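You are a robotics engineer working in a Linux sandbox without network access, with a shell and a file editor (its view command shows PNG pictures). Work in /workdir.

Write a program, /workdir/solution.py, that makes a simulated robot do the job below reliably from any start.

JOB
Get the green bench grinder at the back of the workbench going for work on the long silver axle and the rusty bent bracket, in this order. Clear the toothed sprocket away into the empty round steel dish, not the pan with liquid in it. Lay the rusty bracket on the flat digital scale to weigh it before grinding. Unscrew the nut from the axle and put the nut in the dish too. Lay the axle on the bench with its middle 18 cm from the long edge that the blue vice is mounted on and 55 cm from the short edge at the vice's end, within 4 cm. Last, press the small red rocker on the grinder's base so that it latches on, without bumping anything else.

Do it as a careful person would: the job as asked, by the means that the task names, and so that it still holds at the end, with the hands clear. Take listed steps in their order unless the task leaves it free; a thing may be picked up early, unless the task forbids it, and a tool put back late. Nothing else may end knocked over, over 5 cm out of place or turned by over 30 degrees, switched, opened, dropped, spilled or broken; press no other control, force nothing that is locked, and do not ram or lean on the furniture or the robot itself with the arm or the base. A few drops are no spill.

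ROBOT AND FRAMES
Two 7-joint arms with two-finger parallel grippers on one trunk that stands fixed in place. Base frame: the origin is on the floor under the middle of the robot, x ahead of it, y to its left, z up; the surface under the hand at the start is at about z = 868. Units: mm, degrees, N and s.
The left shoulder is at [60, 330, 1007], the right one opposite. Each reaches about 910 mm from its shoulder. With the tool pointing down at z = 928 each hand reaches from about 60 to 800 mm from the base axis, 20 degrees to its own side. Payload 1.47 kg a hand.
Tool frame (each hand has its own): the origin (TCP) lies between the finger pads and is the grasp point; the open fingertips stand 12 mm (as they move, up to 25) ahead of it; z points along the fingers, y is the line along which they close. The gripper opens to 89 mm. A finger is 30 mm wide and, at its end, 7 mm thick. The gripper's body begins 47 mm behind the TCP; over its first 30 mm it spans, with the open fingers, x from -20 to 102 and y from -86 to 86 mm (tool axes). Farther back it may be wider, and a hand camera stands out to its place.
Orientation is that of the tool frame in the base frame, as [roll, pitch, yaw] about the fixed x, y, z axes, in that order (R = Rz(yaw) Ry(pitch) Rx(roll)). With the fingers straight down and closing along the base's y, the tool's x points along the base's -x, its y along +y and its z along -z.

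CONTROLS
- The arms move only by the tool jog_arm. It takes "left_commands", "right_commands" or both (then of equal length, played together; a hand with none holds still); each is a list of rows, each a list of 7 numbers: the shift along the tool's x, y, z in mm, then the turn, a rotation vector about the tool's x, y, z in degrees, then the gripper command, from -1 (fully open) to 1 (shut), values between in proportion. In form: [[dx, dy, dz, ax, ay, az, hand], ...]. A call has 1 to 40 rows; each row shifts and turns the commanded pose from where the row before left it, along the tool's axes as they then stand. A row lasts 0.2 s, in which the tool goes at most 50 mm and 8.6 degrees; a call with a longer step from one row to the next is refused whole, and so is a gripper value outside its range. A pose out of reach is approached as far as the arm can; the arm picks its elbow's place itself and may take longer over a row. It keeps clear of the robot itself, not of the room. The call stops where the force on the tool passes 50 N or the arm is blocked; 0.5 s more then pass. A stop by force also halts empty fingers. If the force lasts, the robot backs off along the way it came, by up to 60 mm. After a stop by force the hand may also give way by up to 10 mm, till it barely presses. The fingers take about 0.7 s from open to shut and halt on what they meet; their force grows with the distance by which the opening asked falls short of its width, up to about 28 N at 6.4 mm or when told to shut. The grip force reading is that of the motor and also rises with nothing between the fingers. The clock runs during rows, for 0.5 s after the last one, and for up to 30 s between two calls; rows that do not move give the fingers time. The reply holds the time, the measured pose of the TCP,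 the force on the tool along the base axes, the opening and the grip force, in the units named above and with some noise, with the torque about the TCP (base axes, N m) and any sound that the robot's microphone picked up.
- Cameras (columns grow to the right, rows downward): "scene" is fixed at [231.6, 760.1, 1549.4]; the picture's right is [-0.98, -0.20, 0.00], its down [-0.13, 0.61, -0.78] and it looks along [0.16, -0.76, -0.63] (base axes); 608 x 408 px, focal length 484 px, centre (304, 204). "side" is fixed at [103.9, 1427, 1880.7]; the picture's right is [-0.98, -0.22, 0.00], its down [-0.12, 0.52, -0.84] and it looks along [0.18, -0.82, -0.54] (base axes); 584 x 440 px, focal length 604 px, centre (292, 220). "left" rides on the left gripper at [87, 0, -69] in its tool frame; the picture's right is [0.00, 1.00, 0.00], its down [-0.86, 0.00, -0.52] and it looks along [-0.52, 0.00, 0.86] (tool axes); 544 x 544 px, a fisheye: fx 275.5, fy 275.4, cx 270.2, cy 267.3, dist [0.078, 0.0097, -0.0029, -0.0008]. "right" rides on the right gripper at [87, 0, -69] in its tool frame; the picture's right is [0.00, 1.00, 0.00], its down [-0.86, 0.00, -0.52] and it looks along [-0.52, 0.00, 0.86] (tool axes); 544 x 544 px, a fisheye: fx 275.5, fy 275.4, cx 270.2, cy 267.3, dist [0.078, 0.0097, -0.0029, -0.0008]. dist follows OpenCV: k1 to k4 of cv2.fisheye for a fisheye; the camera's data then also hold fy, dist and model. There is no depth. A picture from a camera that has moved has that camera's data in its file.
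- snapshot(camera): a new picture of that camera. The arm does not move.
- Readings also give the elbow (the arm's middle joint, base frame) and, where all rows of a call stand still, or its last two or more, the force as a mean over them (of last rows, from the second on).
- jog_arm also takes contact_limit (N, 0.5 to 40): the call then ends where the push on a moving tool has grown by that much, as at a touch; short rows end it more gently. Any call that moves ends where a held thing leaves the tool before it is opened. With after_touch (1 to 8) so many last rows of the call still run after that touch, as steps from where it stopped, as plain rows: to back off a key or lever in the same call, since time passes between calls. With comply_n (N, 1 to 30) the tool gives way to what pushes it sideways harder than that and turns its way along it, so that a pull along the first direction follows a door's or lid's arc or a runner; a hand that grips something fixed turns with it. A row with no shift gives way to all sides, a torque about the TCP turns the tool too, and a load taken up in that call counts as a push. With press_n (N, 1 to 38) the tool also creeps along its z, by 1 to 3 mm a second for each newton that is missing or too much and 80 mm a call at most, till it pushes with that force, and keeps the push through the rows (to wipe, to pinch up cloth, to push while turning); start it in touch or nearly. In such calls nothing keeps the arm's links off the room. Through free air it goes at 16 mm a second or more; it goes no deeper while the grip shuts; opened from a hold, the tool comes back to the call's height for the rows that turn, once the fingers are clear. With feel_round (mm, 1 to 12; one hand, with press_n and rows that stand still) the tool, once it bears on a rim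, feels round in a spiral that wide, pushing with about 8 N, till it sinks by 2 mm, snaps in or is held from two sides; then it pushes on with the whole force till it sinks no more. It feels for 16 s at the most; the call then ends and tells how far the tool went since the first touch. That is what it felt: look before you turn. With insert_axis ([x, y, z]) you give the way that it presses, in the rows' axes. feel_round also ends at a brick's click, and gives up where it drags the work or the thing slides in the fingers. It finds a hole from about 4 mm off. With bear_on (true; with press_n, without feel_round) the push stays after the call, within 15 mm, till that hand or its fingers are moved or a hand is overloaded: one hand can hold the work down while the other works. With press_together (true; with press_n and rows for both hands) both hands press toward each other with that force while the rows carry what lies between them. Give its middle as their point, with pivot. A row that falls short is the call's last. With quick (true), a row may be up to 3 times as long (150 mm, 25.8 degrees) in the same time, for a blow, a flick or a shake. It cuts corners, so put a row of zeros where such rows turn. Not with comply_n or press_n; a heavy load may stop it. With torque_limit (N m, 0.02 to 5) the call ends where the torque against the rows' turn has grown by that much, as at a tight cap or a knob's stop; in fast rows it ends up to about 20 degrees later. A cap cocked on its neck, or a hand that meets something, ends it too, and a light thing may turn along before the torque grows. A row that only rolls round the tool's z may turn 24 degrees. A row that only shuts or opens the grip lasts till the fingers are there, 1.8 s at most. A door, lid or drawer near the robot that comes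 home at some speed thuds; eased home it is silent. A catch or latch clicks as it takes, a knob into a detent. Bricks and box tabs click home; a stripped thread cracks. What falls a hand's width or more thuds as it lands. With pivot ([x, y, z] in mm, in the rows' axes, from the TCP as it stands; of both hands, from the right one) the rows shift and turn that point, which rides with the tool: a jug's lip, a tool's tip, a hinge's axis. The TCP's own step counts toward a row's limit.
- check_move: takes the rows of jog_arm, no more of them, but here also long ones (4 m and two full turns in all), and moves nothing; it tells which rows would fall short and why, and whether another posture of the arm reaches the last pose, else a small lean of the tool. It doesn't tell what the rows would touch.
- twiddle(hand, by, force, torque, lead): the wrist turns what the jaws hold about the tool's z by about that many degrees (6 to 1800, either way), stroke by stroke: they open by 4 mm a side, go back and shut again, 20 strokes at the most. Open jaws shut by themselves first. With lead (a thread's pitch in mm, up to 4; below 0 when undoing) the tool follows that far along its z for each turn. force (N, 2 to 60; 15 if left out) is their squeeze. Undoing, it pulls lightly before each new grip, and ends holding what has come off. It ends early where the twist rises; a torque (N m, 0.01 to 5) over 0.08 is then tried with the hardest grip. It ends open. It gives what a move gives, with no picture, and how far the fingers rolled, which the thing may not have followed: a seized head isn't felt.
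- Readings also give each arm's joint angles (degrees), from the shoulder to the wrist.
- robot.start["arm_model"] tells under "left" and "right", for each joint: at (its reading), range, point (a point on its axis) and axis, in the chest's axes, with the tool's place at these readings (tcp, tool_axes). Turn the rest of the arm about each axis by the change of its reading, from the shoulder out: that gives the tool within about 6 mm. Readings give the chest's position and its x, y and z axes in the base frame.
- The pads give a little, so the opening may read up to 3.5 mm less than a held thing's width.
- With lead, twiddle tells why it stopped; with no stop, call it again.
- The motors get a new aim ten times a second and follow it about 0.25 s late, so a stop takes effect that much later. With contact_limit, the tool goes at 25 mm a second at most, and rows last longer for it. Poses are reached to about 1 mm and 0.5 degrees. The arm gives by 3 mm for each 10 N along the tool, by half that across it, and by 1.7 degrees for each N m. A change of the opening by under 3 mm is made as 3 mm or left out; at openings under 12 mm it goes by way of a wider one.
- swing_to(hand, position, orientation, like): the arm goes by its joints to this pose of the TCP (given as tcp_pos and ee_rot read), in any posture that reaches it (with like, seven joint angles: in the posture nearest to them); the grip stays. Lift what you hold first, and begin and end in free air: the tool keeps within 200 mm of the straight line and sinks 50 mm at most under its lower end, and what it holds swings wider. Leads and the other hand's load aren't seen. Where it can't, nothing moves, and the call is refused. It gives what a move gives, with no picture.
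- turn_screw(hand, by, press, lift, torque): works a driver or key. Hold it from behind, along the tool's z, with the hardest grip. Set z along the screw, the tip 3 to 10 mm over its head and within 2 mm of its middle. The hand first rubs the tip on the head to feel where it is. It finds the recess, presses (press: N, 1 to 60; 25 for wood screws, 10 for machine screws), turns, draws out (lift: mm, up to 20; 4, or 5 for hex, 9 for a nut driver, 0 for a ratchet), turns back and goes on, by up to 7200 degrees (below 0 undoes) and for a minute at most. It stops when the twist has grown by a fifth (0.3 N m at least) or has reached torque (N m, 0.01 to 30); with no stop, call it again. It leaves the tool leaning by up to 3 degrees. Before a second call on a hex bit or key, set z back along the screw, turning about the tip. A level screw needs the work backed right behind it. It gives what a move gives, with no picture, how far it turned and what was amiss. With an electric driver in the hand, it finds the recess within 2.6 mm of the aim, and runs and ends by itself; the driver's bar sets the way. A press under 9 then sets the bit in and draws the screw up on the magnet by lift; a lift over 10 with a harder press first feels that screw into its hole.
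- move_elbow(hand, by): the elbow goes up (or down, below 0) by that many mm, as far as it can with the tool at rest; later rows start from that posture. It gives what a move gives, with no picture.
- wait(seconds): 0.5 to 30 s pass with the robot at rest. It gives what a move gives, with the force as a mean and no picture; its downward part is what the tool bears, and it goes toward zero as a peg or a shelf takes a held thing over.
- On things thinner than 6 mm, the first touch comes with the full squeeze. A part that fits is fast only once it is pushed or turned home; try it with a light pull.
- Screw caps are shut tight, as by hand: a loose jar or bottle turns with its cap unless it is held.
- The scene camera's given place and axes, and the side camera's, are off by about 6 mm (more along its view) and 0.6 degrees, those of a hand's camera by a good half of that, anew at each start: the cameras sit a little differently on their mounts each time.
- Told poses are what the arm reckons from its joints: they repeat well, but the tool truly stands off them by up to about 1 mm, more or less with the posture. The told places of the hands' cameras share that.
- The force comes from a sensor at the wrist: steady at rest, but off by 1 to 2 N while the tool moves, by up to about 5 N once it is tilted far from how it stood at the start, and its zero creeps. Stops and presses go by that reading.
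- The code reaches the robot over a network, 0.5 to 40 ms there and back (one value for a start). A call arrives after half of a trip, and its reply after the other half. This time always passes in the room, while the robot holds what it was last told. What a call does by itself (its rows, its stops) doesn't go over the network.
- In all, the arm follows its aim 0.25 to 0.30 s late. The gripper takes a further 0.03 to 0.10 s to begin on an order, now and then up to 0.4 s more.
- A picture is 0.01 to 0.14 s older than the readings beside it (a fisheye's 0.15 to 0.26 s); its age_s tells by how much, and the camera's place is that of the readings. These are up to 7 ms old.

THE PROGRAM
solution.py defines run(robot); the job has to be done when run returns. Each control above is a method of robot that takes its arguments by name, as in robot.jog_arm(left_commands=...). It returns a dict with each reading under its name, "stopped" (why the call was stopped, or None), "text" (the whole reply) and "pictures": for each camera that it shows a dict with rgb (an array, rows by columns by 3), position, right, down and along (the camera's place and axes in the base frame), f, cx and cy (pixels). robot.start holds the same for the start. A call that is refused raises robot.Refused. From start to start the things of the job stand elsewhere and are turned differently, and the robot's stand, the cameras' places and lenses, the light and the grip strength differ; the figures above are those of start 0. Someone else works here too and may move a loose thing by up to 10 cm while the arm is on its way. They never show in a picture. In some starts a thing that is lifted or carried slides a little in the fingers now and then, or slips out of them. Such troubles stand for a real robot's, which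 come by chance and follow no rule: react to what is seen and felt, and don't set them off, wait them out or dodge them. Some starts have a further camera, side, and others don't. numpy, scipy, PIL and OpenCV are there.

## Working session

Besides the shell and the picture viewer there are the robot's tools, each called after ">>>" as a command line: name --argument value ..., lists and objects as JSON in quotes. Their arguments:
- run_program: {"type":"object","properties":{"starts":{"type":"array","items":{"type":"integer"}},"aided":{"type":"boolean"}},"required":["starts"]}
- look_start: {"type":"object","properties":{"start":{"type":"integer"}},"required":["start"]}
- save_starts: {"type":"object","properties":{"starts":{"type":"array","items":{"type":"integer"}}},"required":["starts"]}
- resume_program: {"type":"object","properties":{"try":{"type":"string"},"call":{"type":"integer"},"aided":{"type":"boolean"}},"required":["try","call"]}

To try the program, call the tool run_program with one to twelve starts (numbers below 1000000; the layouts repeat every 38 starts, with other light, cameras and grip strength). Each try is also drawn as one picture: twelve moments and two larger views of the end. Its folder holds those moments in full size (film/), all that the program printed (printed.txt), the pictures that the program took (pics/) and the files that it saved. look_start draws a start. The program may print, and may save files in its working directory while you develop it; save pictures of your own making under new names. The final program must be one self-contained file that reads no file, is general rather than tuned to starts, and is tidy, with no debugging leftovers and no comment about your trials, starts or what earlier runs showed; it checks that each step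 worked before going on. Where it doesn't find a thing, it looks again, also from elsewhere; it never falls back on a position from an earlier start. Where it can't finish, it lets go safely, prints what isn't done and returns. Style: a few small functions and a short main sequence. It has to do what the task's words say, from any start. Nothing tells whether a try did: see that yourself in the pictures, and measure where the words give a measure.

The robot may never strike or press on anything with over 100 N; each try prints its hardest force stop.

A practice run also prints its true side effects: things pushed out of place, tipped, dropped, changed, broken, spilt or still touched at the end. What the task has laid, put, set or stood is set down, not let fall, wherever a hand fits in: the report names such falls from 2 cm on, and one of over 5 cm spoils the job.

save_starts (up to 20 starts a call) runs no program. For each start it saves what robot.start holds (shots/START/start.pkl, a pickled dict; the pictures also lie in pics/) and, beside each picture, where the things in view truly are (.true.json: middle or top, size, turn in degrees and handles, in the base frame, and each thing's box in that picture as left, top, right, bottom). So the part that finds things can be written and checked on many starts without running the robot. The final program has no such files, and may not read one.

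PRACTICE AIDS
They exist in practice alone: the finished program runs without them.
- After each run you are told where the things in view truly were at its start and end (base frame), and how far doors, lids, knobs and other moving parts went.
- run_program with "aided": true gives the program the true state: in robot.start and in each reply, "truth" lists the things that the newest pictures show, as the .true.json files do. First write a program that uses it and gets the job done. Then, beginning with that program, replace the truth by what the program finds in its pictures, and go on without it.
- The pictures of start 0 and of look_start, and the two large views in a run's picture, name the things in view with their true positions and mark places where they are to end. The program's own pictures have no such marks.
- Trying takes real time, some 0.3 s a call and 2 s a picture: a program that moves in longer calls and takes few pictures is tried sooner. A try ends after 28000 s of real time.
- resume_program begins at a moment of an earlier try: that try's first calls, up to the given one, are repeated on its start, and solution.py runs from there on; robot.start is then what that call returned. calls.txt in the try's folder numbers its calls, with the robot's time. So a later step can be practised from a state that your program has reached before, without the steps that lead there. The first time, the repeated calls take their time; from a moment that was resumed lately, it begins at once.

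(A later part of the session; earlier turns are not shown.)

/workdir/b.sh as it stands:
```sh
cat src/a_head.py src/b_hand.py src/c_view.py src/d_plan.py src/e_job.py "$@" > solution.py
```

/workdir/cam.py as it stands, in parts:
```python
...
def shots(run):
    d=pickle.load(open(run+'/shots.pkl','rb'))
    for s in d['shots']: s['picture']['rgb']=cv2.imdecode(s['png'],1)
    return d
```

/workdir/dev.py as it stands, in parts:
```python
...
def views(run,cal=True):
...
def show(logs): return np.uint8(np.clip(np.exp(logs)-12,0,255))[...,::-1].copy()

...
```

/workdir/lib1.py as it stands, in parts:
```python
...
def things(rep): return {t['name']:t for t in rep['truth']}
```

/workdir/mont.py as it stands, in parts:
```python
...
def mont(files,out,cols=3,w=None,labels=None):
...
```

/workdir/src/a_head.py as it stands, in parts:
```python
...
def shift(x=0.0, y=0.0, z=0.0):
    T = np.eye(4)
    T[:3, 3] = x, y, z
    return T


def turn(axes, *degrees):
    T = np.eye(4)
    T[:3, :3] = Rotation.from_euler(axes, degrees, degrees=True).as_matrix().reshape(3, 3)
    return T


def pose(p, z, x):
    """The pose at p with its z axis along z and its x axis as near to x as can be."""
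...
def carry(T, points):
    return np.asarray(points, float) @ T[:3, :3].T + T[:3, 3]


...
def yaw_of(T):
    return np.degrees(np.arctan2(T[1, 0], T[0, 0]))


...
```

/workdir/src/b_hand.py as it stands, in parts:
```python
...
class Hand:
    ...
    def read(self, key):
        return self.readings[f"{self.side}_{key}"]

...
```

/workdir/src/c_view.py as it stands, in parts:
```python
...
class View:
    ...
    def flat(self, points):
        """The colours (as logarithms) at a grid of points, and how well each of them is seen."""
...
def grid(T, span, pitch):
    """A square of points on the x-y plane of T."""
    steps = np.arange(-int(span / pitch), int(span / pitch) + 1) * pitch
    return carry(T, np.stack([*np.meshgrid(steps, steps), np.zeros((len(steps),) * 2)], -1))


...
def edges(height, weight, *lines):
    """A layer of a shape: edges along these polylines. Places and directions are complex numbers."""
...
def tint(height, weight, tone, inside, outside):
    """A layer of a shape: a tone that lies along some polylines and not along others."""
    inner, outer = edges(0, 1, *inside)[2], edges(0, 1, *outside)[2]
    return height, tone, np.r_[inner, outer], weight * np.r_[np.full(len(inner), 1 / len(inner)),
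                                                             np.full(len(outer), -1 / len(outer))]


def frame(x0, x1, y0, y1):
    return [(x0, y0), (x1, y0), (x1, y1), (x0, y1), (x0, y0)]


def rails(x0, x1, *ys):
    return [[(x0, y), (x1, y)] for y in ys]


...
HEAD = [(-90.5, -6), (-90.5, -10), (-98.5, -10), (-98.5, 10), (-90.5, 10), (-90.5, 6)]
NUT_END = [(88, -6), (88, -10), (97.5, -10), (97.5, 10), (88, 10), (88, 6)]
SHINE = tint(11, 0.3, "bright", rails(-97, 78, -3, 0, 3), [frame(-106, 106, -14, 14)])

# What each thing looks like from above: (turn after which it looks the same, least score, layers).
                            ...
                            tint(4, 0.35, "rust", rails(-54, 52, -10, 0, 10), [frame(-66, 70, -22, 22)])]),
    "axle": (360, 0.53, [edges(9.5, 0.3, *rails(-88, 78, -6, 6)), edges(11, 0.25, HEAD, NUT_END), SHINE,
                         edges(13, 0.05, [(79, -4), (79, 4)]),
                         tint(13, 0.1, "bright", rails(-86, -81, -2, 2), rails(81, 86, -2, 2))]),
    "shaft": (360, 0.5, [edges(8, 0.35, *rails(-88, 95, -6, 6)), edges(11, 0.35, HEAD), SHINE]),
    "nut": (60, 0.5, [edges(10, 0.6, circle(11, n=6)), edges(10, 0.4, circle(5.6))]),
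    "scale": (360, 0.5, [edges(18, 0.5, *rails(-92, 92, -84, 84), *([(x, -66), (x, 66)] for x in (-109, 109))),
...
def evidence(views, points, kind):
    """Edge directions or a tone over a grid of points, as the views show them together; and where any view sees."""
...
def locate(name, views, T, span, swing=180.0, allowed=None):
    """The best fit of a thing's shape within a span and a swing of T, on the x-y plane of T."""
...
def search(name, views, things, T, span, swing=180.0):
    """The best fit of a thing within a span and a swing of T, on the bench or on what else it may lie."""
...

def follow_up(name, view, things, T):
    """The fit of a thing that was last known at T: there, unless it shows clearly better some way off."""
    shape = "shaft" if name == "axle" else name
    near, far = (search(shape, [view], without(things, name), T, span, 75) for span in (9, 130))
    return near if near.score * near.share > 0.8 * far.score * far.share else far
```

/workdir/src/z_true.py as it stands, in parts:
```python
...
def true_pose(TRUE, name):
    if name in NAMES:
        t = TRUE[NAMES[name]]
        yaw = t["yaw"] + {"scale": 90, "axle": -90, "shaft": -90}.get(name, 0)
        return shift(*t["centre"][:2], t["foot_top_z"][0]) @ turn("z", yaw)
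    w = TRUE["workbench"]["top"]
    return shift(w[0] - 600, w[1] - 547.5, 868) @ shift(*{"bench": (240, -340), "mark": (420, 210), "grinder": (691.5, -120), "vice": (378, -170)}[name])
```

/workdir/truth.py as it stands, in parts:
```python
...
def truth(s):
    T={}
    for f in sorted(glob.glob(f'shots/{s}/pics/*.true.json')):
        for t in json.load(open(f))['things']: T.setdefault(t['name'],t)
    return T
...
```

```bash
cd /workdir && cat src/e_job.py; cat /tmp/mem.py; cat dev.py; cat src/z_log.py src/z_true.py; ls runs runs/*
```

```text
# ---------------------------------------------------------------- the work

class Job:
    def __init__(self, robot):
        readings = dict(robot.start)
        self.hands = self.left, self.right = [Hand(robot, side, readings) for side in ("left", "right")]
        self.first_views = [View(hand, robot.start["pictures"][hand.side]) for hand in self.hands]
        self.things = {}

    def tour(self, aside=0):
        """Views of the whole bench, taken by both hands once they are empty."""
        self.empty_hands()
        views = []
        for hand in (self.right, self.left):
            out = np.sign(SHOULDER[hand.side][1])
            for p, z, x in (([360, 70 + 290 * out, 1150], [0.45, 0, -1], [1, 0, 0]),
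                            ([600, 30 + 230 * out, 1170], [0.45, 0, -1], [1, 0, 0]),
                            ([520, 10 + 60 * out, 1150], [0.45, 0, -1], [1, 0, 0]),
                            ([440, 20 + 120 * out, 1130], -UP, [0.2, -out, 0])):
                self.travel(hand, shift(abs(aside), aside) @ pose(p, z, x))
                views.append(hand.look())
        return views

    def survey(self):
        views = self.tour()
        calibrate(self.first_views + views)
        for name in ("vice", "bench", "grinder", "scale", "dish", "sprocket", "bracket", "axle"):
            views = self.seek(name, views)
        self.things["mark"] = self.things["bench"] @ shift(180, 550)

    def seek(self, name, views=None):
        """Find a thing anywhere on the bench, looking again from elsewhere if need be; return the views."""
        for aside in (0, 45, -45):
            views = views or self.tour(aside)
            if name == "vice":
                fit = locate(name, views, shift(480, 0, BENCH), 420, 20)
            elif name == "bench":
                fit = locate(name, views, self.things["vice"] @ shift(*VICE_TO_CORNER), 70, 15)
            else:
                middle = self.things["bench"] @ shift(260, 400)
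                fit = search(name, views, self.things, middle, 400, 20 if name == "grinder" else 180)
            if fit.score > 1:
                self.things[name] = fit.pose
                return views
            views = None
        raise Trouble(f"the {name} is nowhere to be seen")

    def update(self, hand, target):
        """Look, and correct the places of the loose things near the hand; False if the target isn't seen."""
        view, seen = hand.look(), target not in LOOSE
        for name in LOOSE:
            T = self.things.get(name)
            if T is not None and (name == target or norm((T - hand.here())[:2, 3]) < 260):
                fit = follow_up(name, view, self.things, T)
                if name == target and fit.score > 1:
                    self.things[name], seen = fit.pose, True
                elif fit.score > 1.35 and fit.share > 0.85 and gap(fit.pose, T) > 8:
                    self.things[name] = fit.pose
        return seen

    def travel(self, hand, T):
        """Bring a hand to T, after the other one has made way."""
        self.park(self.right if hand is self.left else self.left)
        return hand.travel(T, without(self.things))

    def park(self, hand):
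        """Move a hand off to its own side; a load stays low over the bench."""
        loaded = hand.holds()
        if loaded:
            T = self.things["bench"] @ shift(140, 720, 70) @ turn("z", -90) @ hand.held.tool
        else:
            T = unrolled(hand.side, np.array([230, 520 * np.sign(SHOULDER[hand.side][1]), 1190]), -UP)
        if gap(hand.here(), T) > 20 and hand.travel(T, without(self.things)) and not loaded:
            hand.unwind(PARKED)

    def step_back(self, hand):
        """Move a little aside, so that the fingers and their load no longer hide what was under them."""
        here, points = hand.here(), np.vstack([hand_points(hand.asked), hand.load()])
        for bearing in (180, 130, -130, 90, -90):
            T = shift(*(lying(here) @ turn("z", bearing))[:3, 0] * 100 + 20 * UP) @ here
            if reaches(hand.side, T) and clearance([T], points, without(self.things)) > 20:
                return self.travel(hand, T)
        return False

    def approach(self, planner, name):
        """Hover over the planned pose and look, until the thing is where the plan has it; then return that plan."""
        plan = planner(self.things)
        for _ in range(6):
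            if plan.hover is None:
                break
            hand, loaded, believed = plan.hand, plan.hand.held, self.things[name]
            self.hover(plan)
            if loaded and not hand.holds():
                break
            if not (self.update(hand, name) or self.step_back(hand) and self.update(hand, name) or loaded):
                self.seek(name)
            plan = planner(self.things)
            if plan.hand is hand and gap(believed, self.things[name]) < 15 and self.hover(plan):
                return plan
        return NO_PLAN

    def hover(self, plan):
        """Bring the hand to where its plan begins; a pose that it can't get to isn't planned again."""
        hand, loaded = plan.hand, plan.hand.held
        if not loaded and hand.asked != plan.opening:
            hand.grip(plan.opening)
        arrived = self.travel(hand, plan.hover)
        if not arrived and (hand.holds() or not loaded):
            hand.failed.append(plan.tool)
        return arrived

    def holder(self, name):
        return next((hand for hand in self.hands if hand.holds() and hand.held.name == name), None)

    def empty_hands(self):
        for hand in (self.right, self.left):
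            if hand.holds():
                self.set_down(hand, "bench")

    def take(self, name, onto, hands):
        """Pick a thing up and return the hand that holds it."""
        self.empty_hands()
        for _ in range(6):
            if name not in self.things:
                self.seek(name)
            plan = self.approach(lambda things: plan_grip(things, hands, name, onto), name)
            if plan.hover is None:
                self.slide(name, lambda things: plan_grip(things, hands, name, onto))
            elif self.pick(plan):
                return plan.hand
        raise Trouble(f"the {name} would not stay in the fingers")

    def pick(self, plan):
        hand, grip, T = plan.hand, plan.grip, plan.tool
        if hand.feel(shift(z=-9 * grip.low) @ T) and grip.low:
            hand.go(shift(z=tip(grip.width) - tip(grip.opening) + 0.7) @ hand.here())
        if gap(hand.here(), T) < 4.5:
            hand.grip(0)
            hand.held = grip
        else:
            hand.failed.append(T)
        if hand.holds():
            hand.go(shift(z=8) @ hand.here(), 8.0)
            hand.feel(plan.hover, 10.0)
        if hand.holds():
            del self.things[grip.name]
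            return True
        hand.grip(grip.opening)
        hand.go(plan.hover)
        if not self.update(hand, grip.name):
            del self.things[grip.name]
        return False

    def set_down(self, hand, onto):
        """Lower what a hand holds until it rests, let go, and look where it lies."""
        grip = hand.held
        for _ in range(4):
            plan = self.approach(lambda things: plan_berth(things, hand, grip, onto), onto)
            if plan.hover is None and hand.holds() and onto != "bench":
                return self.set_down(hand, "bench")
            landed = plan.hover is not None and self.lower(plan)
            if landed or not hand.holds():
                self.things[grip.name] = shift(z=FLOOR[onto] * landed) @ lying(hand.here() @ inv(grip.tool))
                hand.held = None
                if plan.hover is not None:
                    hand.grip(grip.width + 10)
                    hand.go(plan.hover, 15.0)
                hand.grip(FULL_OPEN)
                if not self.update(hand, grip.name) and not landed:
                    del self.things[grip.name]
                return
        raise Trouble(f"there is no place to set the {grip.name} down")

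    def lower(self, plan):
        """Go down until the load bears on the surface; rise again if it is met at the wrong height."""
        hand, T = plan.hand, plan.tool
        near = shift(*(plan.hover - T)[:3, 3] * 22 / HOVER) @ T
        if not hand.feel(near) and not hand.feel(shift(z=4) @ T, 7.0, 2.5):
            hand.feel(shift(z=-9) @ T, 5.0, 2.0)
        if hand.holds() and -7 < hand.here()[2, 3] - T[2, 3] < 20:
            return True
        hand.go(plan.hover)
        return False

    def lies_on(self, name, onto):
        if name not in self.things:
            return False
        if onto == "mark":
            return gap(self.things[name], self.things[onto]) < 30
        under = {key: self.things[key] for key in ("bench", onto)}
        return np.mean(floor_at(under, carry(self.things[name], thing_points(name))) == FLOOR[onto]) > 0.7

    def put(self, name, onto):
        for _ in range(6):
            if name not in self.things and not self.holder(name):
                self.seek(name)
            if self.lies_on(name, onto):
                return
            self.set_down(self.holder(name) or self.take(name, onto, self.hands), onto)
        raise Trouble(f"the {name} did not come to rest in its place")

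    def unscrew(self):
        for _ in range(5):
            grip = self.take("axle", "mark", [self.left]).held
            station = self.things["bench"] @ shift(190, 450, 130) @ turn("z", -90) @ turn("y", -35)
            if self.travel(self.left, station @ grip.tool) and self.left.holds() and self.twist_nut():
                return
            self.empty_hands()
            self.things.pop("axle", None)
        raise Trouble("the nut does not come off")

    def reseat(self, hand):
        """Look how far the axle has slid along itself in the fingers."""
        grip = hand.held
        fit = locate("shaft", [hand.look(at_load=True)], hand.here() @ inv(grip.tool), 30, 0)
        if fit.score > 1:
            slid = carry(grip.tool @ inv(hand.here()), fit.pose[:3, 3])[0]
            hand.held = grip._replace(tool=shift(-slid) @ grip.tool)

    def twist_nut(self):
        """Turn the nut with the right hand while the left one holds the axle; True once it is off."""
        left, right = self.hands
        self.reseat(left)
        at_nut = left.here() @ inv(left.held.tool) @ pose([106.5, 0, 9.5], [-1, 0, 0], [0, 1, 0])
        right.grip(60)
        if not right.travel(at_nut @ shift(z=-130), without(self.things)):
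            return False
        right.unwind(TWISTING)
        came_off = False
        if right.go(at_nut @ shift(z=-50)) and left.holds() and not right.feel(at_nut):
            right.grip(0)
            for stroke in range(32 if 16 < right.read("width") < 25 else 0):
                right.grip(38)
                right.go(at_nut @ shift(z=-THREAD * stroke * 160 / 360) @ turn("z", 85))
                reply = right.call("twiddle", hand="right", by=-160, force=20, lead=-THREAD)
                came_off = "come off" in reply["text"]
                if reply["stopped"] or came_off or not left.holds():
                    break
        if came_off:
            right.asked, right.held = 0, grips("nut")[0]
            left.held = left.held and left.held._replace(name="shaft")
        else:
            right.grip(60)
        right.feel(right.here() @ shift(z=-45))
        return came_off

    def slide(self, name, planner, distances=(40, 70)):
        """Draw a thing along the bench with shut fingertips, until the planner finds room."""
        plan, stroke = plan_slide(self.things, self.hands, name, planner, distances)
        hand = plan.hand
        if self.hover(plan):
            touched = hand.feel(shift(z=-3) @ plan.tool, 4.0, 3.0)
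            if touched != (name == "dish") and gap(hand.here(), plan.tool) < 14:
                hand.go(shift(*stroke) @ hand.here(), 2.5, **({"press_n": 6} if touched else {"contact_limit": 20}))
            hand.go(shift(*8 * (UP - unit(stroke) * (name == "dish"))) @ hand.here(), 5.0)
            hand.go(shift(*stroke * (name != "dish")) @ plan.hover)
        hand.grip(FULL_OPEN)
        self.update(hand, name)

    def switch_on(self):
        home = self.things["dish"]
        for _ in range(5):
            plan = self.approach(lambda things: plan_press(things, self.hands), "grinder")
            if plan.hover is None:
                leeway = 44 - gap(self.things["dish"], home)
                self.slide("dish", lambda things: plan_press(things, self.hands), np.arange(leeway - 4, 3, -12)[::-1])
            elif self.press(plan):
                return
        raise Trouble("the rocker did not latch")

    def press(self, plan):
        hand, T = plan.hand, plan.tool
        hand.heard = ""
        if hand.feel(T):
            hand.failed.append(T)
        else:
            for force in (10, 22, 38):
                hand.feel(shift(*self.things["grinder"][:3, 0] * 20) @ T, force, 1.2)
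                hand.go(T, 5.0)
                if "click" in hand.heard:
                    break
        hand.go(plan.hover)
        return "click" in hand.heard

    def let_go(self):
        with contextlib.suppress(Trouble):
            self.empty_hands()
        for hand in self.hands:
            self.park(hand)


def run(robot):
    job = Job(robot)
    steps = [("look over the bench", job.survey),
             ("put the sprocket in the dish", lambda: job.put("sprocket", "dish")),
             ("lay the bracket on the scale", lambda: job.put("bracket", "scale")),
             ("unscrew the nut", job.unscrew),
             ("put the nut in the dish", lambda: job.put("nut", "dish")),
             ("lay the axle in its place", lambda: job.put("shaft", "mark")),
             ("switch the grinder on", job.switch_on)]
    try:
        while steps:
            steps[0][1]()
            steps.pop(0)
    except (Trouble, robot.Refused) as trouble:
        print(f"Stopped, as {trouble}. Not done:", "; ".join(words for words, _ in steps))
    job.let_go()
import sys,resource,time; sys.path.insert(0,'/workdir')
from dev import *
mem=lambda s:print(s,resource.getrusage(0).ru_maxrss//1024,'MB %.1f s'%time.process_time())
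st,V,n,res=views('012_start44',False); mem('loaded')
S.calibrate(st+V[:n]); mem('cal')
class R: start=shots('runs/012_start44')['start']
j=S.Job(R)
for name in ("vice", "bench", "grinder", "scale", "dish", "sprocket", "bracket", "axle"):
    j.seek(name,V[:n]); mem(name); print('   ',j.things[name][:3,3].round(1),round(S.yaw_of(j.things[name]),1))
import numpy as np, cv2, pickle, glob
import solution as S
from cam import shots
from mont import mont
class FH:
    def __init__(s,side): s.side=side; s.mount=np.zeros(6); s.wood=[]
    def read(s,k): return s.w
    def measured(s): return s.T
    def load(s): return s.l
def views(run,cal=True):
    d=shots(run if '/' in run else 'runs/'+run); H={k:FH(k) for k in('left','right')}; st=[]; V=[]
    for k,h in H.items():
        r=d['start']; h.w=r[k+'_width']; h.T=S.shift(*r[k+'_tcp_pos'])@S.turn('xyz',*r[k+'_ee_rot']); h.l=np.zeros((0,3)); st.append(S.View(h,r['pictures'][k]))
    for s in d['shots']:
        h=H[s['side']]; h.w,h.T,h.l=s['opening'],s['tool'],s['load']; v=S.View(h,s['picture'],h.l); v.shot=s; V.append(v)
    n=0
    while n<len(V) and any('survey' in w for w in V[n].shot['why']): n+=1
    res=S.calibrate(st+V[:n]) if cal else None
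    return st,V,n,res
def show(logs): return np.uint8(np.clip(np.exp(logs)-12,0,255))[...,::-1].copy()

def err(name,T,P):
    per=S.SHAPES[name][0] or 1e-9; d=(S.yaw_of(S.inv(P)@T)+per/2)%per-per/2
    e=S.carry(S.inv(P),T[:3,3])[:2] if name not in S.ROUND else (T-P)[:2,3]
    return np.r_[e,d]


# ---- development only
import pickle, time, inspect
SEEN, SNAP, SHOTS = {}, {}, []
LOG = []
def log(*a):
    LOG.append(" ".join(map(str, a)))
_call, _look, _run = Hand.call, Hand.look, run
def call(self, control, **a):
    r = _call(self, control, **a)
    for t in r.get("truth") or []:
        old = SNAP.get(t["name"])
        if control == "snapshot": SNAP[t["name"]] = t
        if old and "centre" in t and control == "snapshot" and norm(np.subtract(old["centre"], t["centre"])) > 3 and "button" not in t["name"]:
            log("   truth:", t["name"], old["centre"], "->", t["centre"], t.get("yaw"), t.get("tilt"), t.get("foot_top_z"))
        SEEN[t["name"]] = t
        if "TRUE" in globals(): TRUE[t["name"]] = t
    if control not in ("snapshot", "wait"):
        extra = r["text"].split("chest axes")[-1].split("\n", 1)[1:]
        why = [f.function for f in inspect.stack()[1:9] if f.function not in ("jog", "follow", "go", "<lambda>", "run")][:3]
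        log(f"{r['time']:6.1f} {self.side[0]}", "/".join(why), self.read("tcp_pos"), "w", self.read("width"), "F", self.read("wrist_force"),
              "E", int(self.read("elbow")[2]), "J", [int(j) for j in self.read("joint angles")], *[e.replace("\n", " | ").replace("the force on the tool changed by as much as was asked; the commanded pose now lies on the row's line, as far along as the tool got","TOUCH")[:250] for e in extra])
    return r
def look(self, **k):
    v = _look(self, **k)
    why = [f.function for f in inspect.stack()[1:6]]
    SHOTS.append(dict(side=self.side, picture={k: x for k, x in v.lens.items() if k != "rgb"}, png=cv2.imencode(".png", v.lens["rgb"])[1], tool=self.measured(), opening=self.read("width"), load=self.load(), held=self.held and tuple(self.held), mount=self.mount.copy(), truth=dict(SEEN), now=[t["name"] for t in self.readings.get("truth") or []], why=why, time=self.readings["time"], things=dict(JOB[0].things), tools={h.side: (h.measured(), h.held and tuple(h.held)) for h in JOB[0].hands}))
    log("   look", len(SHOTS) - 1, self.side, why[:3])
    return v
Hand.call, Hand.look = call, look
def _wrap(fn, depth):
    def w(name, *a, **k):
        f = fn(name, *a, **k)
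        if inspect.stack()[1].function in depth:
            log("     fit", name, "%.2f sh %.2f" % f[:2], f.pose[:3, 3].round(1), "%.1f" % yaw_of(f.pose))
        return f
    return w
locate, search, follow_up = _wrap(locate, ("seek", "reseat")), _wrap(search, ("seek",)), _wrap(follow_up, ("update",))
JOB = []
_init = Job.__init__
def init(self, robot):
    _init(self, robot); JOB.append(self)
Job.__init__ = init
def run(robot):
    for t in robot.start.get("truth") or []:
        SEEN[t["name"]] = t
        if "TRUE" in globals(): TRUE[t["name"]] = t
    t0 = time.time()
    try:
        _run(robot)
    finally:
        pickle.dump(dict(start=robot.start, shots=SHOTS), open("shots.pkl", "wb"))
        open("log.txt", "w").write("\n".join(LOG) + "\n")
        print("real time %.0f cpu %.0f" % (time.time() - t0, time.process_time()))


# ---- development only
NAMES = {"sprocket": "greasy drive sprocket", "dish": "steel parts dish", "bracket": "rusty exhaust hanger",
         "axle": "front wheel axle", "shaft": "front wheel axle", "nut": "axle nut", "scale": "kitchen scale"}
TRUE = {}
def true_pose(TRUE, name):
    if name in NAMES:
        t = TRUE[NAMES[name]]
        yaw = t["yaw"] + {"scale": 90, "axle": -90, "shaft": -90}.get(name, 0)
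        return shift(*t["centre"][:2], t["foot_top_z"][0]) @ turn("z", yaw)
    w = TRUE["workbench"]["top"]
    return shift(w[0] - 600, w[1] - 547.5, 868) @ shift(*{"bench": (240, -340), "mark": (420, 210), "grinder": (691.5, -120), "vice": (378, -170)}[name])
runs:
003_start0
004_start0
005_start0
006_start0
007_start0
008_start0
009_start1
009_start10
009_start2
009_start23
009_start5
009_start8
010_start13
010_start14
010_start17
010_start29
010_start3
010_start30
010_start37
010_start7
011_start38
011_start43
011_start46
011_start67
012_start105
012_start41
012_start42
012_start44
012_start45
012_start47
012_start49
012_start50
012_start51
012_start52
012_start53
012_start84

runs/003_start0:
ax1.pkl
ax1.png
ax2.pkl
ax2.png
ax3.pkl
ax3.png
br1.pkl
br1.png
br2.pkl
br2.png
calls.txt
film
film.png
g-100.pkl
g-100.png
g-25.pkl
g-25.png
g-50.pkl
g-50.png
g-75.pkl
g-75.png
g0.pkl
g0.png
g100.pkl
g100.png
g25.pkl
g25.png
g50.pkl
g50.png
g75.pkl
g75.png
l0.pkl
l0.png
pics
printed.txt
sc1.pkl
sc1.png
sc2.pkl
sc2.png
sd1.pkl
sd1.png
sd2.pkl
sd2.png
solution.py
spr1.pkl
spr1.png
spr2.pkl
spr2.png
sw1.pkl
sw1.png
sw2.pkl
sw2.png
sw3.pkl
sw3.png

runs/004_start0:
calls.txt
film
film.png
pics
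printed.txt
r0.pkl
r0.png
r1.pkl
r1.png
r2.pkl
r2.png
r3.pkl
r3.png
sc0.pkl
sc0.png
sc1.pkl
sc1.png
solution.py
t0.pkl
t0.png
t1.pkl
t1.png
t2.pkl
t2.png
t3.pkl
t3.png
ts0.pkl
ts0.png
ts1.pkl
ts1.png
ts2.pkl
ts2.png
ts3.pkl
ts3.png

runs/005_start0:
calls.txt
film
film.png
gx_open.pkl
gx_open.png
gx_shut.pkl
gx_shut.png
gy_44.pkl
gy_44.png
gy_shut.pkl
gy_shut.png
pics
printed.txt
solution.py

runs/006_start0:
calls.txt
film
film.png
front1.pkl
front1.png
gx_open.pkl
gx_open.png
gx_shut.pkl
gx_shut.png
gy_44.pkl
gy_44.png
gy_open.pkl
gy_open.png
gy_shut.pkl
gy_shut.png
pics
printed.txt
side1.pkl
side1.png
side2.pkl
side2.png
solution.py
top1.pkl
top1.png
top2.pkl
top2.png
top3.pkl
top3.png
top4.pkl
top4.png
vice1.pkl
vice1.png

runs/007_start0:
calls.txt
film
film.png
pics
printed.txt
shots.pkl
solution.py

runs/008_start0:
calls.txt
film
film.png
pics
printed.txt
shots.pkl
solution.py

runs/009_start1:
calls.txt
film
film.png
log.txt
pics
printed.txt
shots.pkl
solution.py

runs/009_start10:
calls.txt
film
film.png
log.txt
pics
printed.txt
shots.pkl
solution.py

runs/009_start2:
calls.txt
film
film.png
log.txt
pics
printed.txt
shots.pkl
solution.py

runs/009_start23:
calls.txt
film
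film.png
log.txt
pics
printed.txt
shots.pkl
solution.py

runs/009_start5:
calls.txt
film
film.png
log.txt
pics
printed.txt
shots.pkl
solution.py

runs/009_start8:
calls.txt
film
film.png
log.txt
pics
printed.txt
shots.pkl
solution.py

runs/010_start13:
calls.txt
film
film.png
log.txt
pics
printed.txt
shots.pkl
solution.py

runs/010_start14:
calls.txt
film
film.png
log.txt
pics
printed.txt
shots.pkl
solution.py

runs/010_start17:
calls.txt
film
film.png
log.txt
pics
printed.txt
shots.pkl
solution.py

runs/010_start29:
calls.txt
film
film.png
log.txt
pics
printed.txt
shots.pkl
solution.py

runs/010_start3:
calls.txt
film
film.png
log.txt
pics
printed.txt
shots.pkl
solution.py

runs/010_start30:
calls.txt
film
film.png
log.txt
pics
printed.txt
shots.pkl
solution.py

runs/010_start37:
calls.txt
film
film.png
log.txt
pics
printed.txt
shots.pkl
solution.py

runs/010_start7:
calls.txt
film
film.png
log.txt
pics
printed.txt
shots.pkl
solution.py

runs/011_start38:
calls.txt
film
film.png
log.txt
pics
printed.txt
shots.pkl
solution.py

runs/011_start43:
calls.txt
film
film.png
log.txt
pics
printed.txt
shots.pkl
solution.py

runs/011_start46:
calls.txt
film
film.png
log.txt
pics
printed.txt
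shots.pkl
solution.py

runs/011_start67:
calls.txt
film
film.png
log.txt
pics
printed.txt
shots.pkl
solution.py

runs/012_start105:
calls.txt
film
film.png
log.txt
pics
printed.txt
shots.pkl
solution.py

runs/012_start41:
calls.txt
film
film.png
log.txt
pics
printed.txt
shots.pkl
solution.py

runs/012_start42:
calls.txt
film
film.png
log.txt
pics
printed.txt
shots.pkl
solution.py

runs/012_start44:
calls.txt
film
film.png
log.txt
pics
printed.txt
shots.pkl
solution.py

runs/012_start45:
calls.txt
film
film.png
pics
printed.txt
solution.py

runs/012_start47:
calls.txt
film
film.png
log.txt
pics
printed.txt
shots.pkl
solution.py

runs/012_start49:
calls.txt
film
film.png
pics
printed.txt
solution.py

runs/012_start50:
calls.txt
film
film.png
pics
printed.txt
solution.py

runs/012_start51:
calls.txt
film
film.png
pics
printed.txt
solution.py

runs/012_start52:
calls.txt
film
film.png
log.txt
pics
printed.txt
shots.pkl
solution.py

runs/012_start53:
calls.txt
film
film.png
log.txt
pics
printed.txt
shots.pkl
solution.py

runs/012_start84:
calls.txt
film
film.png
log.txt
pics
printed.txt
shots.pkl
solution.py
```

```bash
cd /workdir && ls shots | tr '\n' ' '; ls shots/0 shots/0/pics; ls; cat plan_test.py | head -40; cat cam.py | head -60; cat mont.py
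```

```text
0 1 10 11 12 13 14 15 16 17 18 19 2 20 21 22 23 24 25 26 27 28 29 3 30 31 32 33 34 35 36 37 4 5 6 7 8 9 shots/0:
pics
start.pkl

shots/0/pics:
000_left.json
000_left.png
000_left.true.json
000_right.json
000_right.png
000_right.true.json
000_scene.json
000_scene.png
000_scene.true.json
000_side.json
000_side.png
000_side.true.json
b.sh
cam.py
dev.py
elb.py
exp1.py
exp2.py
exp3.py
lg.sh
lib0.py
lib1.py
mont.py
old
pics
plan_test.py
runs
sh.py
shots
solution.py
src
src_v9
start0
tri.py
truth.py
v
va.py
vt.py
vu.py
vv.py
import sys,time; from truth import *
import solution as S
class R: pass
for s in (map(int,sys.argv[1:]) if sys.argv[1:] else range(38)):
    r=R(); r.start=start(s); j=S.Job(r); T={**truth(s)}
    if 'kitchen scale' not in T:
        w=T['workbench']['top']; T['kitchen scale']=dict(centre=[w[0]-20,w[1]-377,877],yaw=-90,foot_top_z=[868,886])
    for n in ("bench","mark","grinder","vice","scale","dish","sprocket","bracket","axle"): j.things[n]=S.true_pose(T,n)
    out=[s]; t=time.time()
    for name,onto in(('sprocket','dish'),('bracket','scale'),('axle','mark'),('nut','dish')):
        if name=='nut': h,g=j.right,S.grips('nut')[0]; p=None
        else:
            p=S.plan_grip(j.things,j.hands if name!='axle' else [j.left],name,onto)
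            if p.hover is None:
                q,st=S.plan_slide(j.things,j.hands,name,lambda t:S.plan_grip(t,j.hands,name,onto),(40,70)); out.append(f'slide {q.hand.side} {q.score:.0f} {st.round()} {q.tool[:3,2].round(1)} {q.tool[:3,0].round(1)}')
                j.things[name]=S.shift(*st)@j.things[name]; p=S.plan_grip(j.things,j.hands,name,onto)
            h,g=p.hand,p.grip
        b=S.plan_berth(j.things,h,g,onto)
        out.append(f"{name[:3]} {h.side[0]}"+(f" o{g.opening:.0f} w{g.width:.0f} l{np.degrees(np.arccos(-g.tool[2,2])):.0f} s{p.score-b.score:.0f}" if p else '')+f" b{b.score:.0f}"+(f" l{np.degrees(np.arccos(-b.tool[2,2])):.0f}" if b.tool is not None else ''))
        if b.tool is not None: j.things[name]=b.tool@S.inv(g.tool)
    p=S.plan_press(j.things,j.hands); out.append('press %.1f'%p.score+(p.hand.side[0] if p.hand else ''))
    if p.hover is None:
        p,st=S.plan_slide(j.things,j.hands,'dish',lambda t:S.plan_press(t,j.hands),(4,16,28,40)); out.append(f'slide {p.hand.side} {p.score:.0f} {st.round()}')
    print(*out,'%.1fs'%(time.time()-t),sep=' | ',flush=True)
import numpy as np, cv2, pickle
def project(c,P):
    d=np.asarray(P,float)-c['position']
    x,y,z=d@np.asarray(c['right']),d@np.asarray(c['down']),d@np.asarray(c['along'])
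    if c.get('model')=='fisheye':
        r=np.hypot(x,y)+1e-9; t=np.arctan2(r,z); k=c['dist']; t2=t*t
        s=t*(1+t2*(k[0]+t2*(k[1]+t2*(k[2]+t2*k[3]))))/r
        return np.stack([c['cx']+c['f']*x*s,c['cy']+c['fy']*y*s],-1)
    return np.stack([c['cx']+c['f']*x/z,c['cy']+c['f']*y/z],-1)
def ray(c,uv):
    uv=np.asarray(uv,float); x=(uv[...,0]-c['cx'])/c['f']; y=(uv[...,1]-c['cy'])/c.get('fy',c['f'])
    if c.get('model')=='fisheye':
        rd=np.hypot(x,y)+1e-12; t=rd.copy(); k=c['dist']
        for _ in range(12):
            t2=t*t; t=rd/(1+t2*(k[0]+t2*(k[1]+t2*(k[2]+t2*k[3]))))
        x,y,z=x/rd*np.sin(t),y/rd*np.sin(t),np.cos(t)
    else: z=np.ones_like(x)
    return x[...,None]*c['right']+y[...,None]*c['down']+z[...,None]*c['along']
def hit(c,uv,z):
    r=ray(c,uv); return c['position']+r*((z-c['position'][2])/r[...,2])[...,None]
def plane(c,o,u,v,nu,nv,res):
    a,b=np.meshgrid((np.arange(nu)-(nu-1)/2)*res,(np.arange(nv)-(nv-1)/2)*res)
    P=np.asarray(o,float)+a[...,None]*np.asarray(u,float)+b[...,None]*np.asarray(v,float)
    uv=project(c,P).astype(np.float32)
    return cv2.remap(c['rgb'],uv[...,0],uv[...,1],cv2.INTER_CUBIC)
def grid(im,res,step=10):
    im=np.ascontiguousarray(im[...,::-1]); h,w=im.shape[:2]
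    for k in range(-100,100):
        x=int(round((w-1)/2+k*step/res)); y=int(round((h-1)/2+k*step/res))
        L=12 if k%5==0 else 6
        cv2.line(im,(x,0),(x,L),(0,255,255)); cv2.line(im,(0,y),(L,y),(0,255,255))
        for j in range(-100,100):
            yy=int(round((h-1)/2+j*step/res))
            if 0<=x<w and 0<=yy<h: im[yy,x]=(0,255,255) if k or j else (0,0,255); 
    cv2.drawMarker(im,(w//2,h//2),(0,0,255),cv2.MARKER_CROSS,8)
    return im
def load(f): return pickle.load(open(f,'rb'))
def shots(run):
    d=pickle.load(open(run+'/shots.pkl','rb'))
    for s in d['shots']: s['picture']['rgb']=cv2.imdecode(s['png'],1)
    return d
import sys,cv2,numpy as np
def mont(files,out,cols=3,w=None,labels=None):
    ims=[cv2.imread(f) if isinstance(f,str) else f for f in files]
    if w: ims=[cv2.resize(i,(w,int(i.shape[0]*w/i.shape[1])),interpolation=cv2.INTER_AREA if w<i.shape[1] else cv2.INTER_CUBIC) for i in ims]
    H=max(i.shape[0] for i in ims);W=max(i.shape[1] for i in ims)
    rows=(len(ims)+cols-1)//cols
    M=np.zeros((H*rows,W*cols,3),np.uint8)
    for k,i in enumerate(ims):
        r,c=divmod(k,cols);M[r*H:r*H+i.shape[0],c*W:c*W+i.shape[1]]=i
        if labels: cv2.putText(M,str(labels[k]),(c*W+4,r*H+18),0,0.6,(0,255,255),2)
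    cv2.imwrite(out,M)
```

```bash
cd /workdir && sh b.sh src/z_true.py && cat > axflip.py <<'EOF'
import sys,glob,pickle; from dev import *; from truth import truth
ims=[];lab=[];out={}
for run in sorted(glob.glob('runs/0[01][0-9]_start*/shots.pkl')):
    run=run[:-10]
    if int(run[5:8])<9: continue
    s=int(run.split('start')[1])%38
    try: st,V,n,_=views(run)
    except Exception as e: print(run,e); continue
    if n<4: continue
    n=min(n,8)
    T=S.true_pose(truth(s),'axle')
    g=S.grid(T@S.shift(z=12),125,0.5); g=g[250-36:250+37]
    best=sorted(V[:n],key=lambda v:-v.flat(g)[1].mean())
    ims.append(np.hstack([show(v.flat(g)[0]) for v in best[:2]])); lab.append(run[5:])
    fits=[]
    for P in (T, T@S.turn('z',180), T@S.shift(18)@S.turn('z',180),T@S.shift(-18)@S.turn('z',180)):
        f=S.locate('axle',V[:n],P,6,4); fits.append('%.2f %s'%(f.score,S.carry(S.inv(T),f.pose[:3,3])[:2].round(0)))
    print(run[5:],*fits,flush=True)
mont(ims,'v/a.png',cols=1,labels=None)
EOF
python axflip.py
```

```text
009_start1 1.27 [0. 0.] 1.05 [-11.   0.] 0.84 [7. 0.] 1.11 [-18.   0.]
009_start10 1.22 [0. 0.] 1.00 [-11.   0.] 0.82 [9. 0.] 1.13 [-20.   1.]
009_start2 1.11 [0. 0.] 0.95 [-11.   0.] 0.74 [7. 0.] 1.01 [-21.   0.]
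009_start23 1.28 [-1. -1.] 1.02 [-11.  -2.] 0.92 [ 7. -2.] 1.16 [-20.  -1.]
009_start5 1.19 [-2.  1.] 0.88 [-5.  0.] 0.77 [7. 0.] 1.11 [-22.   1.]
009_start8 1.24 [ 1. -1.] 0.99 [-3. -2.] 0.86 [ 8. -2.] 1.13 [-18.  -1.]
010_start13 1.33 [-1. -1.] 1.04 [-11.  -1.] 0.89 [ 7. -2.] 1.19 [-20.  -1.]
010_start14 1.30 [0. 1.] 1.03 [-11.   2.] 0.86 [7. 1.] 1.18 [-19.   2.]
010_start17 1.27 [-1. -2.] 1.00 [-11.  -2.] 0.85 [ 7. -2.] 1.15 [-20.  -1.]
010_start29 1.35 [-1.  1.] 1.06 [-5.  0.] 0.79 [ 7. -0.] 1.14 [-22.   1.]
010_start3 1.35 [0. 1.] 1.08 [-11.   1.] 0.88 [7. 1.] 1.17 [-20.   1.]
010_start30 1.33 [1. 0.] 1.05 [-10.   0.] 0.90 [ 8. -1.] 1.25 [-19.   0.]
010_start37 1.29 [ 1. -2.] 1.03 [-11.  -2.] 0.88 [ 8. -2.] 1.15 [-19.  -1.]
010_start7 1.34 [-1. -1.] 1.03 [-11.  -1.] 0.88 [ 7. -2.] 1.20 [-20.  -1.]
011_start38 1.32 [ 0. -1.] 1.04 [-11.  -1.] 0.88 [ 8. -1.] 1.18 [-19.   0.]
011_start43 1.30 [-1.  0.] 1.00 [-11.   0.] 0.88 [ 7. -0.] 1.18 [-22.   1.]
011_start46 1.31 [-1.  1.] 1.03 [-11.   1.] 0.91 [ 7. -0.] 1.19 [-20.   1.]
011_start67 1.34 [ 0. -1.] 1.09 [-4. -1.] 0.84 [ 7. -1.] 1.17 [-21.  -1.]
012_start105 1.26 [0. 0.] 1.00 [-4.  0.] 0.77 [ 7. -0.] 1.08 [-21.   1.]
012_start41 1.35 [ 1. -1.] 1.10 [-11.  -1.] 0.83 [ 8. -1.] 1.16 [-21.  -1.]
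012_start42 1.29 [2. 0.] 0.99 [-8.  0.] 0.87 [ 9. -1.] 1.19 [-18.   0.]
012_start44 1.33 [1. 0.] 1.04 [-11.  -1.] 0.92 [ 8. -1.] 1.20 [-19.   0.]
012_start47 1.31 [-1.  1.] 1.01 [-11.   2.] 0.91 [7. 1.] 1.19 [-19.   2.]
012_start52 1.28 [1. 0.] 1.04 [-11.   1.] 0.88 [ 8. -0.] 1.21 [-19.   1.]
012_start53 1.33 [ 1. -1.] 1.06 [-11.  -1.] 0.91 [ 8. -1.] 1.20 [-19.   0.]
012_start84 1.31 [1. 0.] 1.06 [-11.   0.] 0.93 [ 8. -0.] 1.21 [-19.   0.]
```

View /workdir/v/a.png

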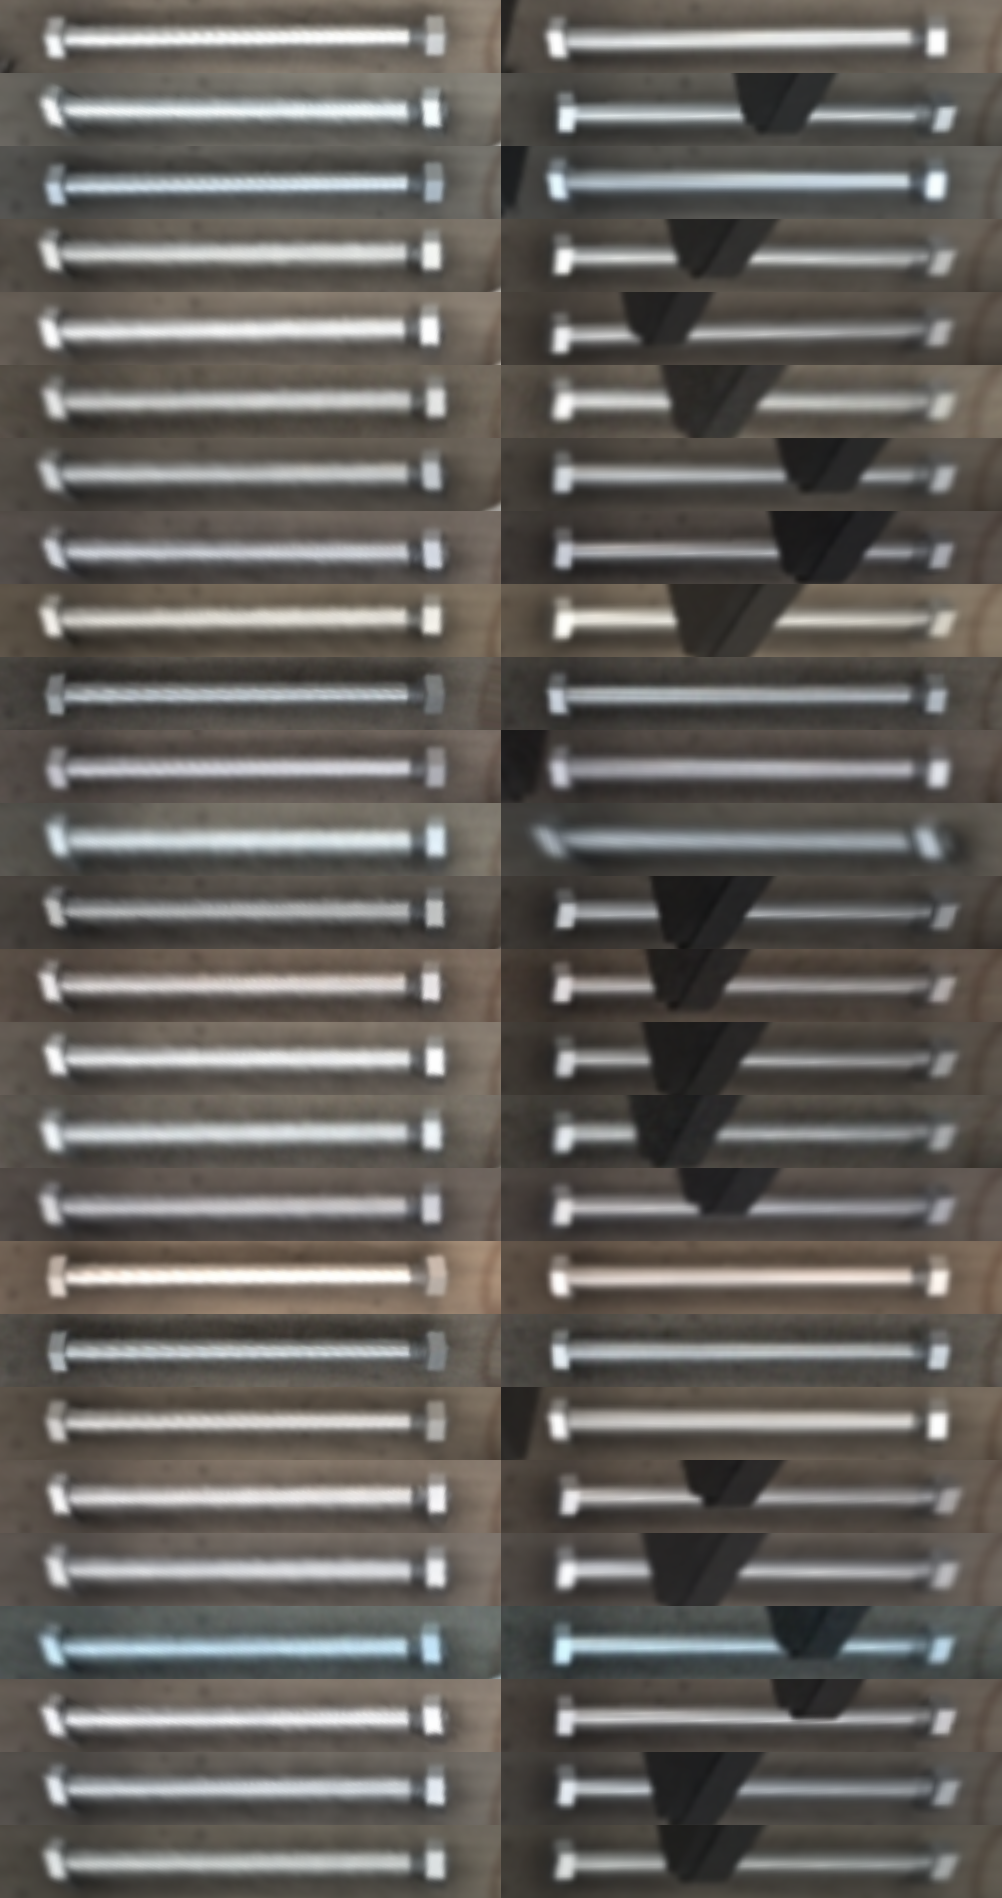

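```bash
cd /workdir && python - <<'EOF'
import re
p='src/c_view.py'; s=open(p).read()
old=s[s.index('    "axle": (360, 0.53'):s.index('    "shaft": (360')]
s=s.replace(old,'''    "axle": (180, 0.5, [edges(9.5, 0.25, *rails(-80, 80, -6, 6)), edges(11, 0.3, HEAD, np.negative(HEAD)),
                        tint(11, 0.25, "bright", rails(-78, 78, -3, 0, 3), rails(-80, 80, -14, 14)),
                        tint(14, 0.2, "bright", [frame(x - 2, x + 2, -5, 5) for x in (-94, 94)],
                             [[(x, -8), (x, 8)] for x in (-106, 106)])]),
''')
s=s.replace('''NUT_END = [(88, -6), (88, -10), (97.5, -10), (97.5, 10), (88, 10), (88, 6)]
SHINE = tint(11, 0.3, "bright", rails(-97, 78, -3, 0, 3), [frame(-106, 106, -14, 14)])
''','')
s=s.replace('''edges(11, 0.35, HEAD), SHINE]),''','''edges(11, 0.35, HEAD),
                         tint(11, 0.3, "bright", rails(-97, 78, -3, 0, 3), [frame(-106, 106, -14, 14)])]),''')
s=s.replace('''def follow_up(''','''def toward_nut(views, T):
    """The axle's pose with x pointing to the nut, beside which the thread shows as a dull band."""
    shine = evidence(views, grid(T @ shift(z=12), 86, 1), "bright")[0].real[83:90]
    return T @ turn("z", 180 * (shine[:, -6:].mean() > shine[:, :6].mean()))


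def follow_up(''')
open(p,'w').write(s)
p='src/e_job.py'; s=open(p).read()
s=s.replace('''                self.things[name] = fit.pose
                return views''','''                self.things[name] = toward_nut(views, fit.pose) if name == "axle" else fit.pose
                return views''')
open(p,'w').write(s)
EOF
sh b.sh src/z_true.py && cat > axflip.py <<'EOF'
import sys,glob,pickle; from dev import *; from truth import truth
for run in sorted(glob.glob('runs/0[01][0-9]_start*/shots.pkl')):
    run=run[:-10]
    if int(run[5:8])<9: continue
    s=int(run.split('start')[1])%38
    st,V,n,_=views(run)
    V=V[:min(n,8)]
    T=S.true_pose(truth(s),'axle'); b=S.true_pose(truth(s),'bench')
    f=S.search('axle',V,{'bench':b},b@S.shift(260,400),400)
    P=S.toward_nut(V,f.pose)
    shine = S.evidence(V, S.grid(P @ S.shift(z=12), 86, 1), "bright")[0].real[83:90]
    alt=[S.locate('axle',V,T@S.shift(x),3,2).score for x in(-19,19)]
    print(run[5:],'%.2f'%f.score,S.carry(S.inv(T),P[:3,3])[:2].round(1),round(S.yaw_of(S.inv(T)@P),1),'head %.2f thread %.2f'%(shine[:,:6].mean(),shine[:,-6:].mean()),np.round(alt,2),flush=True)
EOF
python axflip.py
```

```text
009_start1 1.43 [-2.1  0.4] -0.0 head 0.71 thread 0.28 [0.92 0.74]
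009_start10 1.26 [0.6 0.4] -0.0 head 0.78 thread 0.38 [0.91 0.7 ]
009_start2 1.28 [-2.1  0.4] -0.0 head 0.69 thread 0.24 [0.83 0.66]
009_start23 1.31 [-2.2 -1.4] -0.0 head 0.73 thread 0.25 [0.94 0.75]
009_start5 1.26 [-4.7  0.4] -1.1 head 0.87 thread 0.35 [0.9  0.65]
009_start8 1.38 [-1.2 -1.4] -0.0 head 0.69 thread 0.27 [0.95 0.74]
010_start13 1.35 [-2.1 -0.5] -0.0 head 0.88 thread 0.30 [0.97 0.74]
010_start14 1.32 [-1.2  1.3] -0.0 head 0.88 thread 0.23 [0.93 0.72]
010_start17 1.29 [-3.8 -1.4] -0.0 head 0.81 thread 0.30 [0.92 0.72]
010_start29 1.48 [-3.   0.4] -0.0 head 0.79 thread 0.28 [0.92 0.74]
010_start3 1.46 [-2.1  0.4] -0.0 head 0.74 thread 0.30 [0.93 0.76]
010_start30 1.40 [-1.3  0.4] -0.0 head 0.93 thread 0.43 [0.97 0.77]
010_start37 1.31 [-2.1 -1.4] -0.0 head 0.81 thread 0.22 [0.94 0.72]
010_start7 1.35 [-4.7 -1.4] -0.0 head 0.85 thread 0.41 [0.99 0.73]
011_start38 1.35 [-2.1 -1.4] -0.0 head 0.80 thread 0.32 [0.96 0.72]
011_start43 1.36 [-3.   0.4] -0.0 head 0.93 thread 0.44 [0.95 0.75]
011_start46 1.36 [-3.8  0.4] -0.0 head 0.81 thread 0.33 [0.96 0.76]
011_start67 1.51 [-2.1 -0.5] -0.0 head 0.83 thread 0.44 [0.93 0.79]
012_start105 1.39 [-2.1  0.4] -0.0 head 0.68 thread 0.26 [0.86 0.7 ]
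012_start41 1.47 [-2.1 -0.5] -0.0 head 0.83 thread 0.36 [0.96 0.74]
012_start42 1.32 [-1.2 -1.4] -0.0 head 0.82 thread 0.37 [0.93 0.7 ]
012_start44 1.42 [-1.2 -0.5] -0.0 head 0.85 thread 0.29 [0.96 0.76]
012_start47 1.35 [-2.1  1.3] -0.0 head 0.91 thread 0.30 [0.94 0.74]
012_start52 1.30 [-0.3  0.4] -0.0 head 0.85 thread 0.34 [0.94 0.73]
012_start53 1.36 [-1.2 -1.4] -0.0 head 0.82 thread 0.23 [0.97 0.75]
012_start84 1.40 [-2.1 -0.5] -0.0 head 0.77 thread 0.33 [0.97 0.77]
```

```bash
cd /workdir && sed -i 's/grid(T @ shift(z=12), 86, 1), "bright")\[0\].real\[83:90\]/grid(T @ shift(z=12), 87, 1), "bright")[0].real[84:91]/' src/c_view.py && grep -n "87, 1" src/c_view.py && sh b.sh src/z_log.py && python -c "import solution" && free -m && (nohup sh -c 'for i in $(seq 1 900); do free -m | awk "/Mem/{print \$3,\$7}"; sleep 2; done' > /tmp/memlog.txt 2>&1 &) ; cat lg.sh
```

```text
218:    shine = evidence(views, grid(T @ shift(z=12), 87, 1), "bright")[0].real[84:91]
               total        used        free      shared  buff/cache   available
Mem:            3984         361        3244          13         598        3623
Swap:              0           0           0
# lg.sh run : the unusual lines of a try's log
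for r in "$@"; do echo "== $r"; cat runs/$r/printed.txt | grep -v "^real"; grep -n "heard\|left the tool\|blocked\|short\|force stop\|slide\|seek\|tour.*put\|move_elbow" runs/$r/log.txt | grep -v "click\|look" | sed 's/F \[[^]]*\]//; s/; the commanded pose.*//' | cut -c1-200 | head -${N:-12}; done
```

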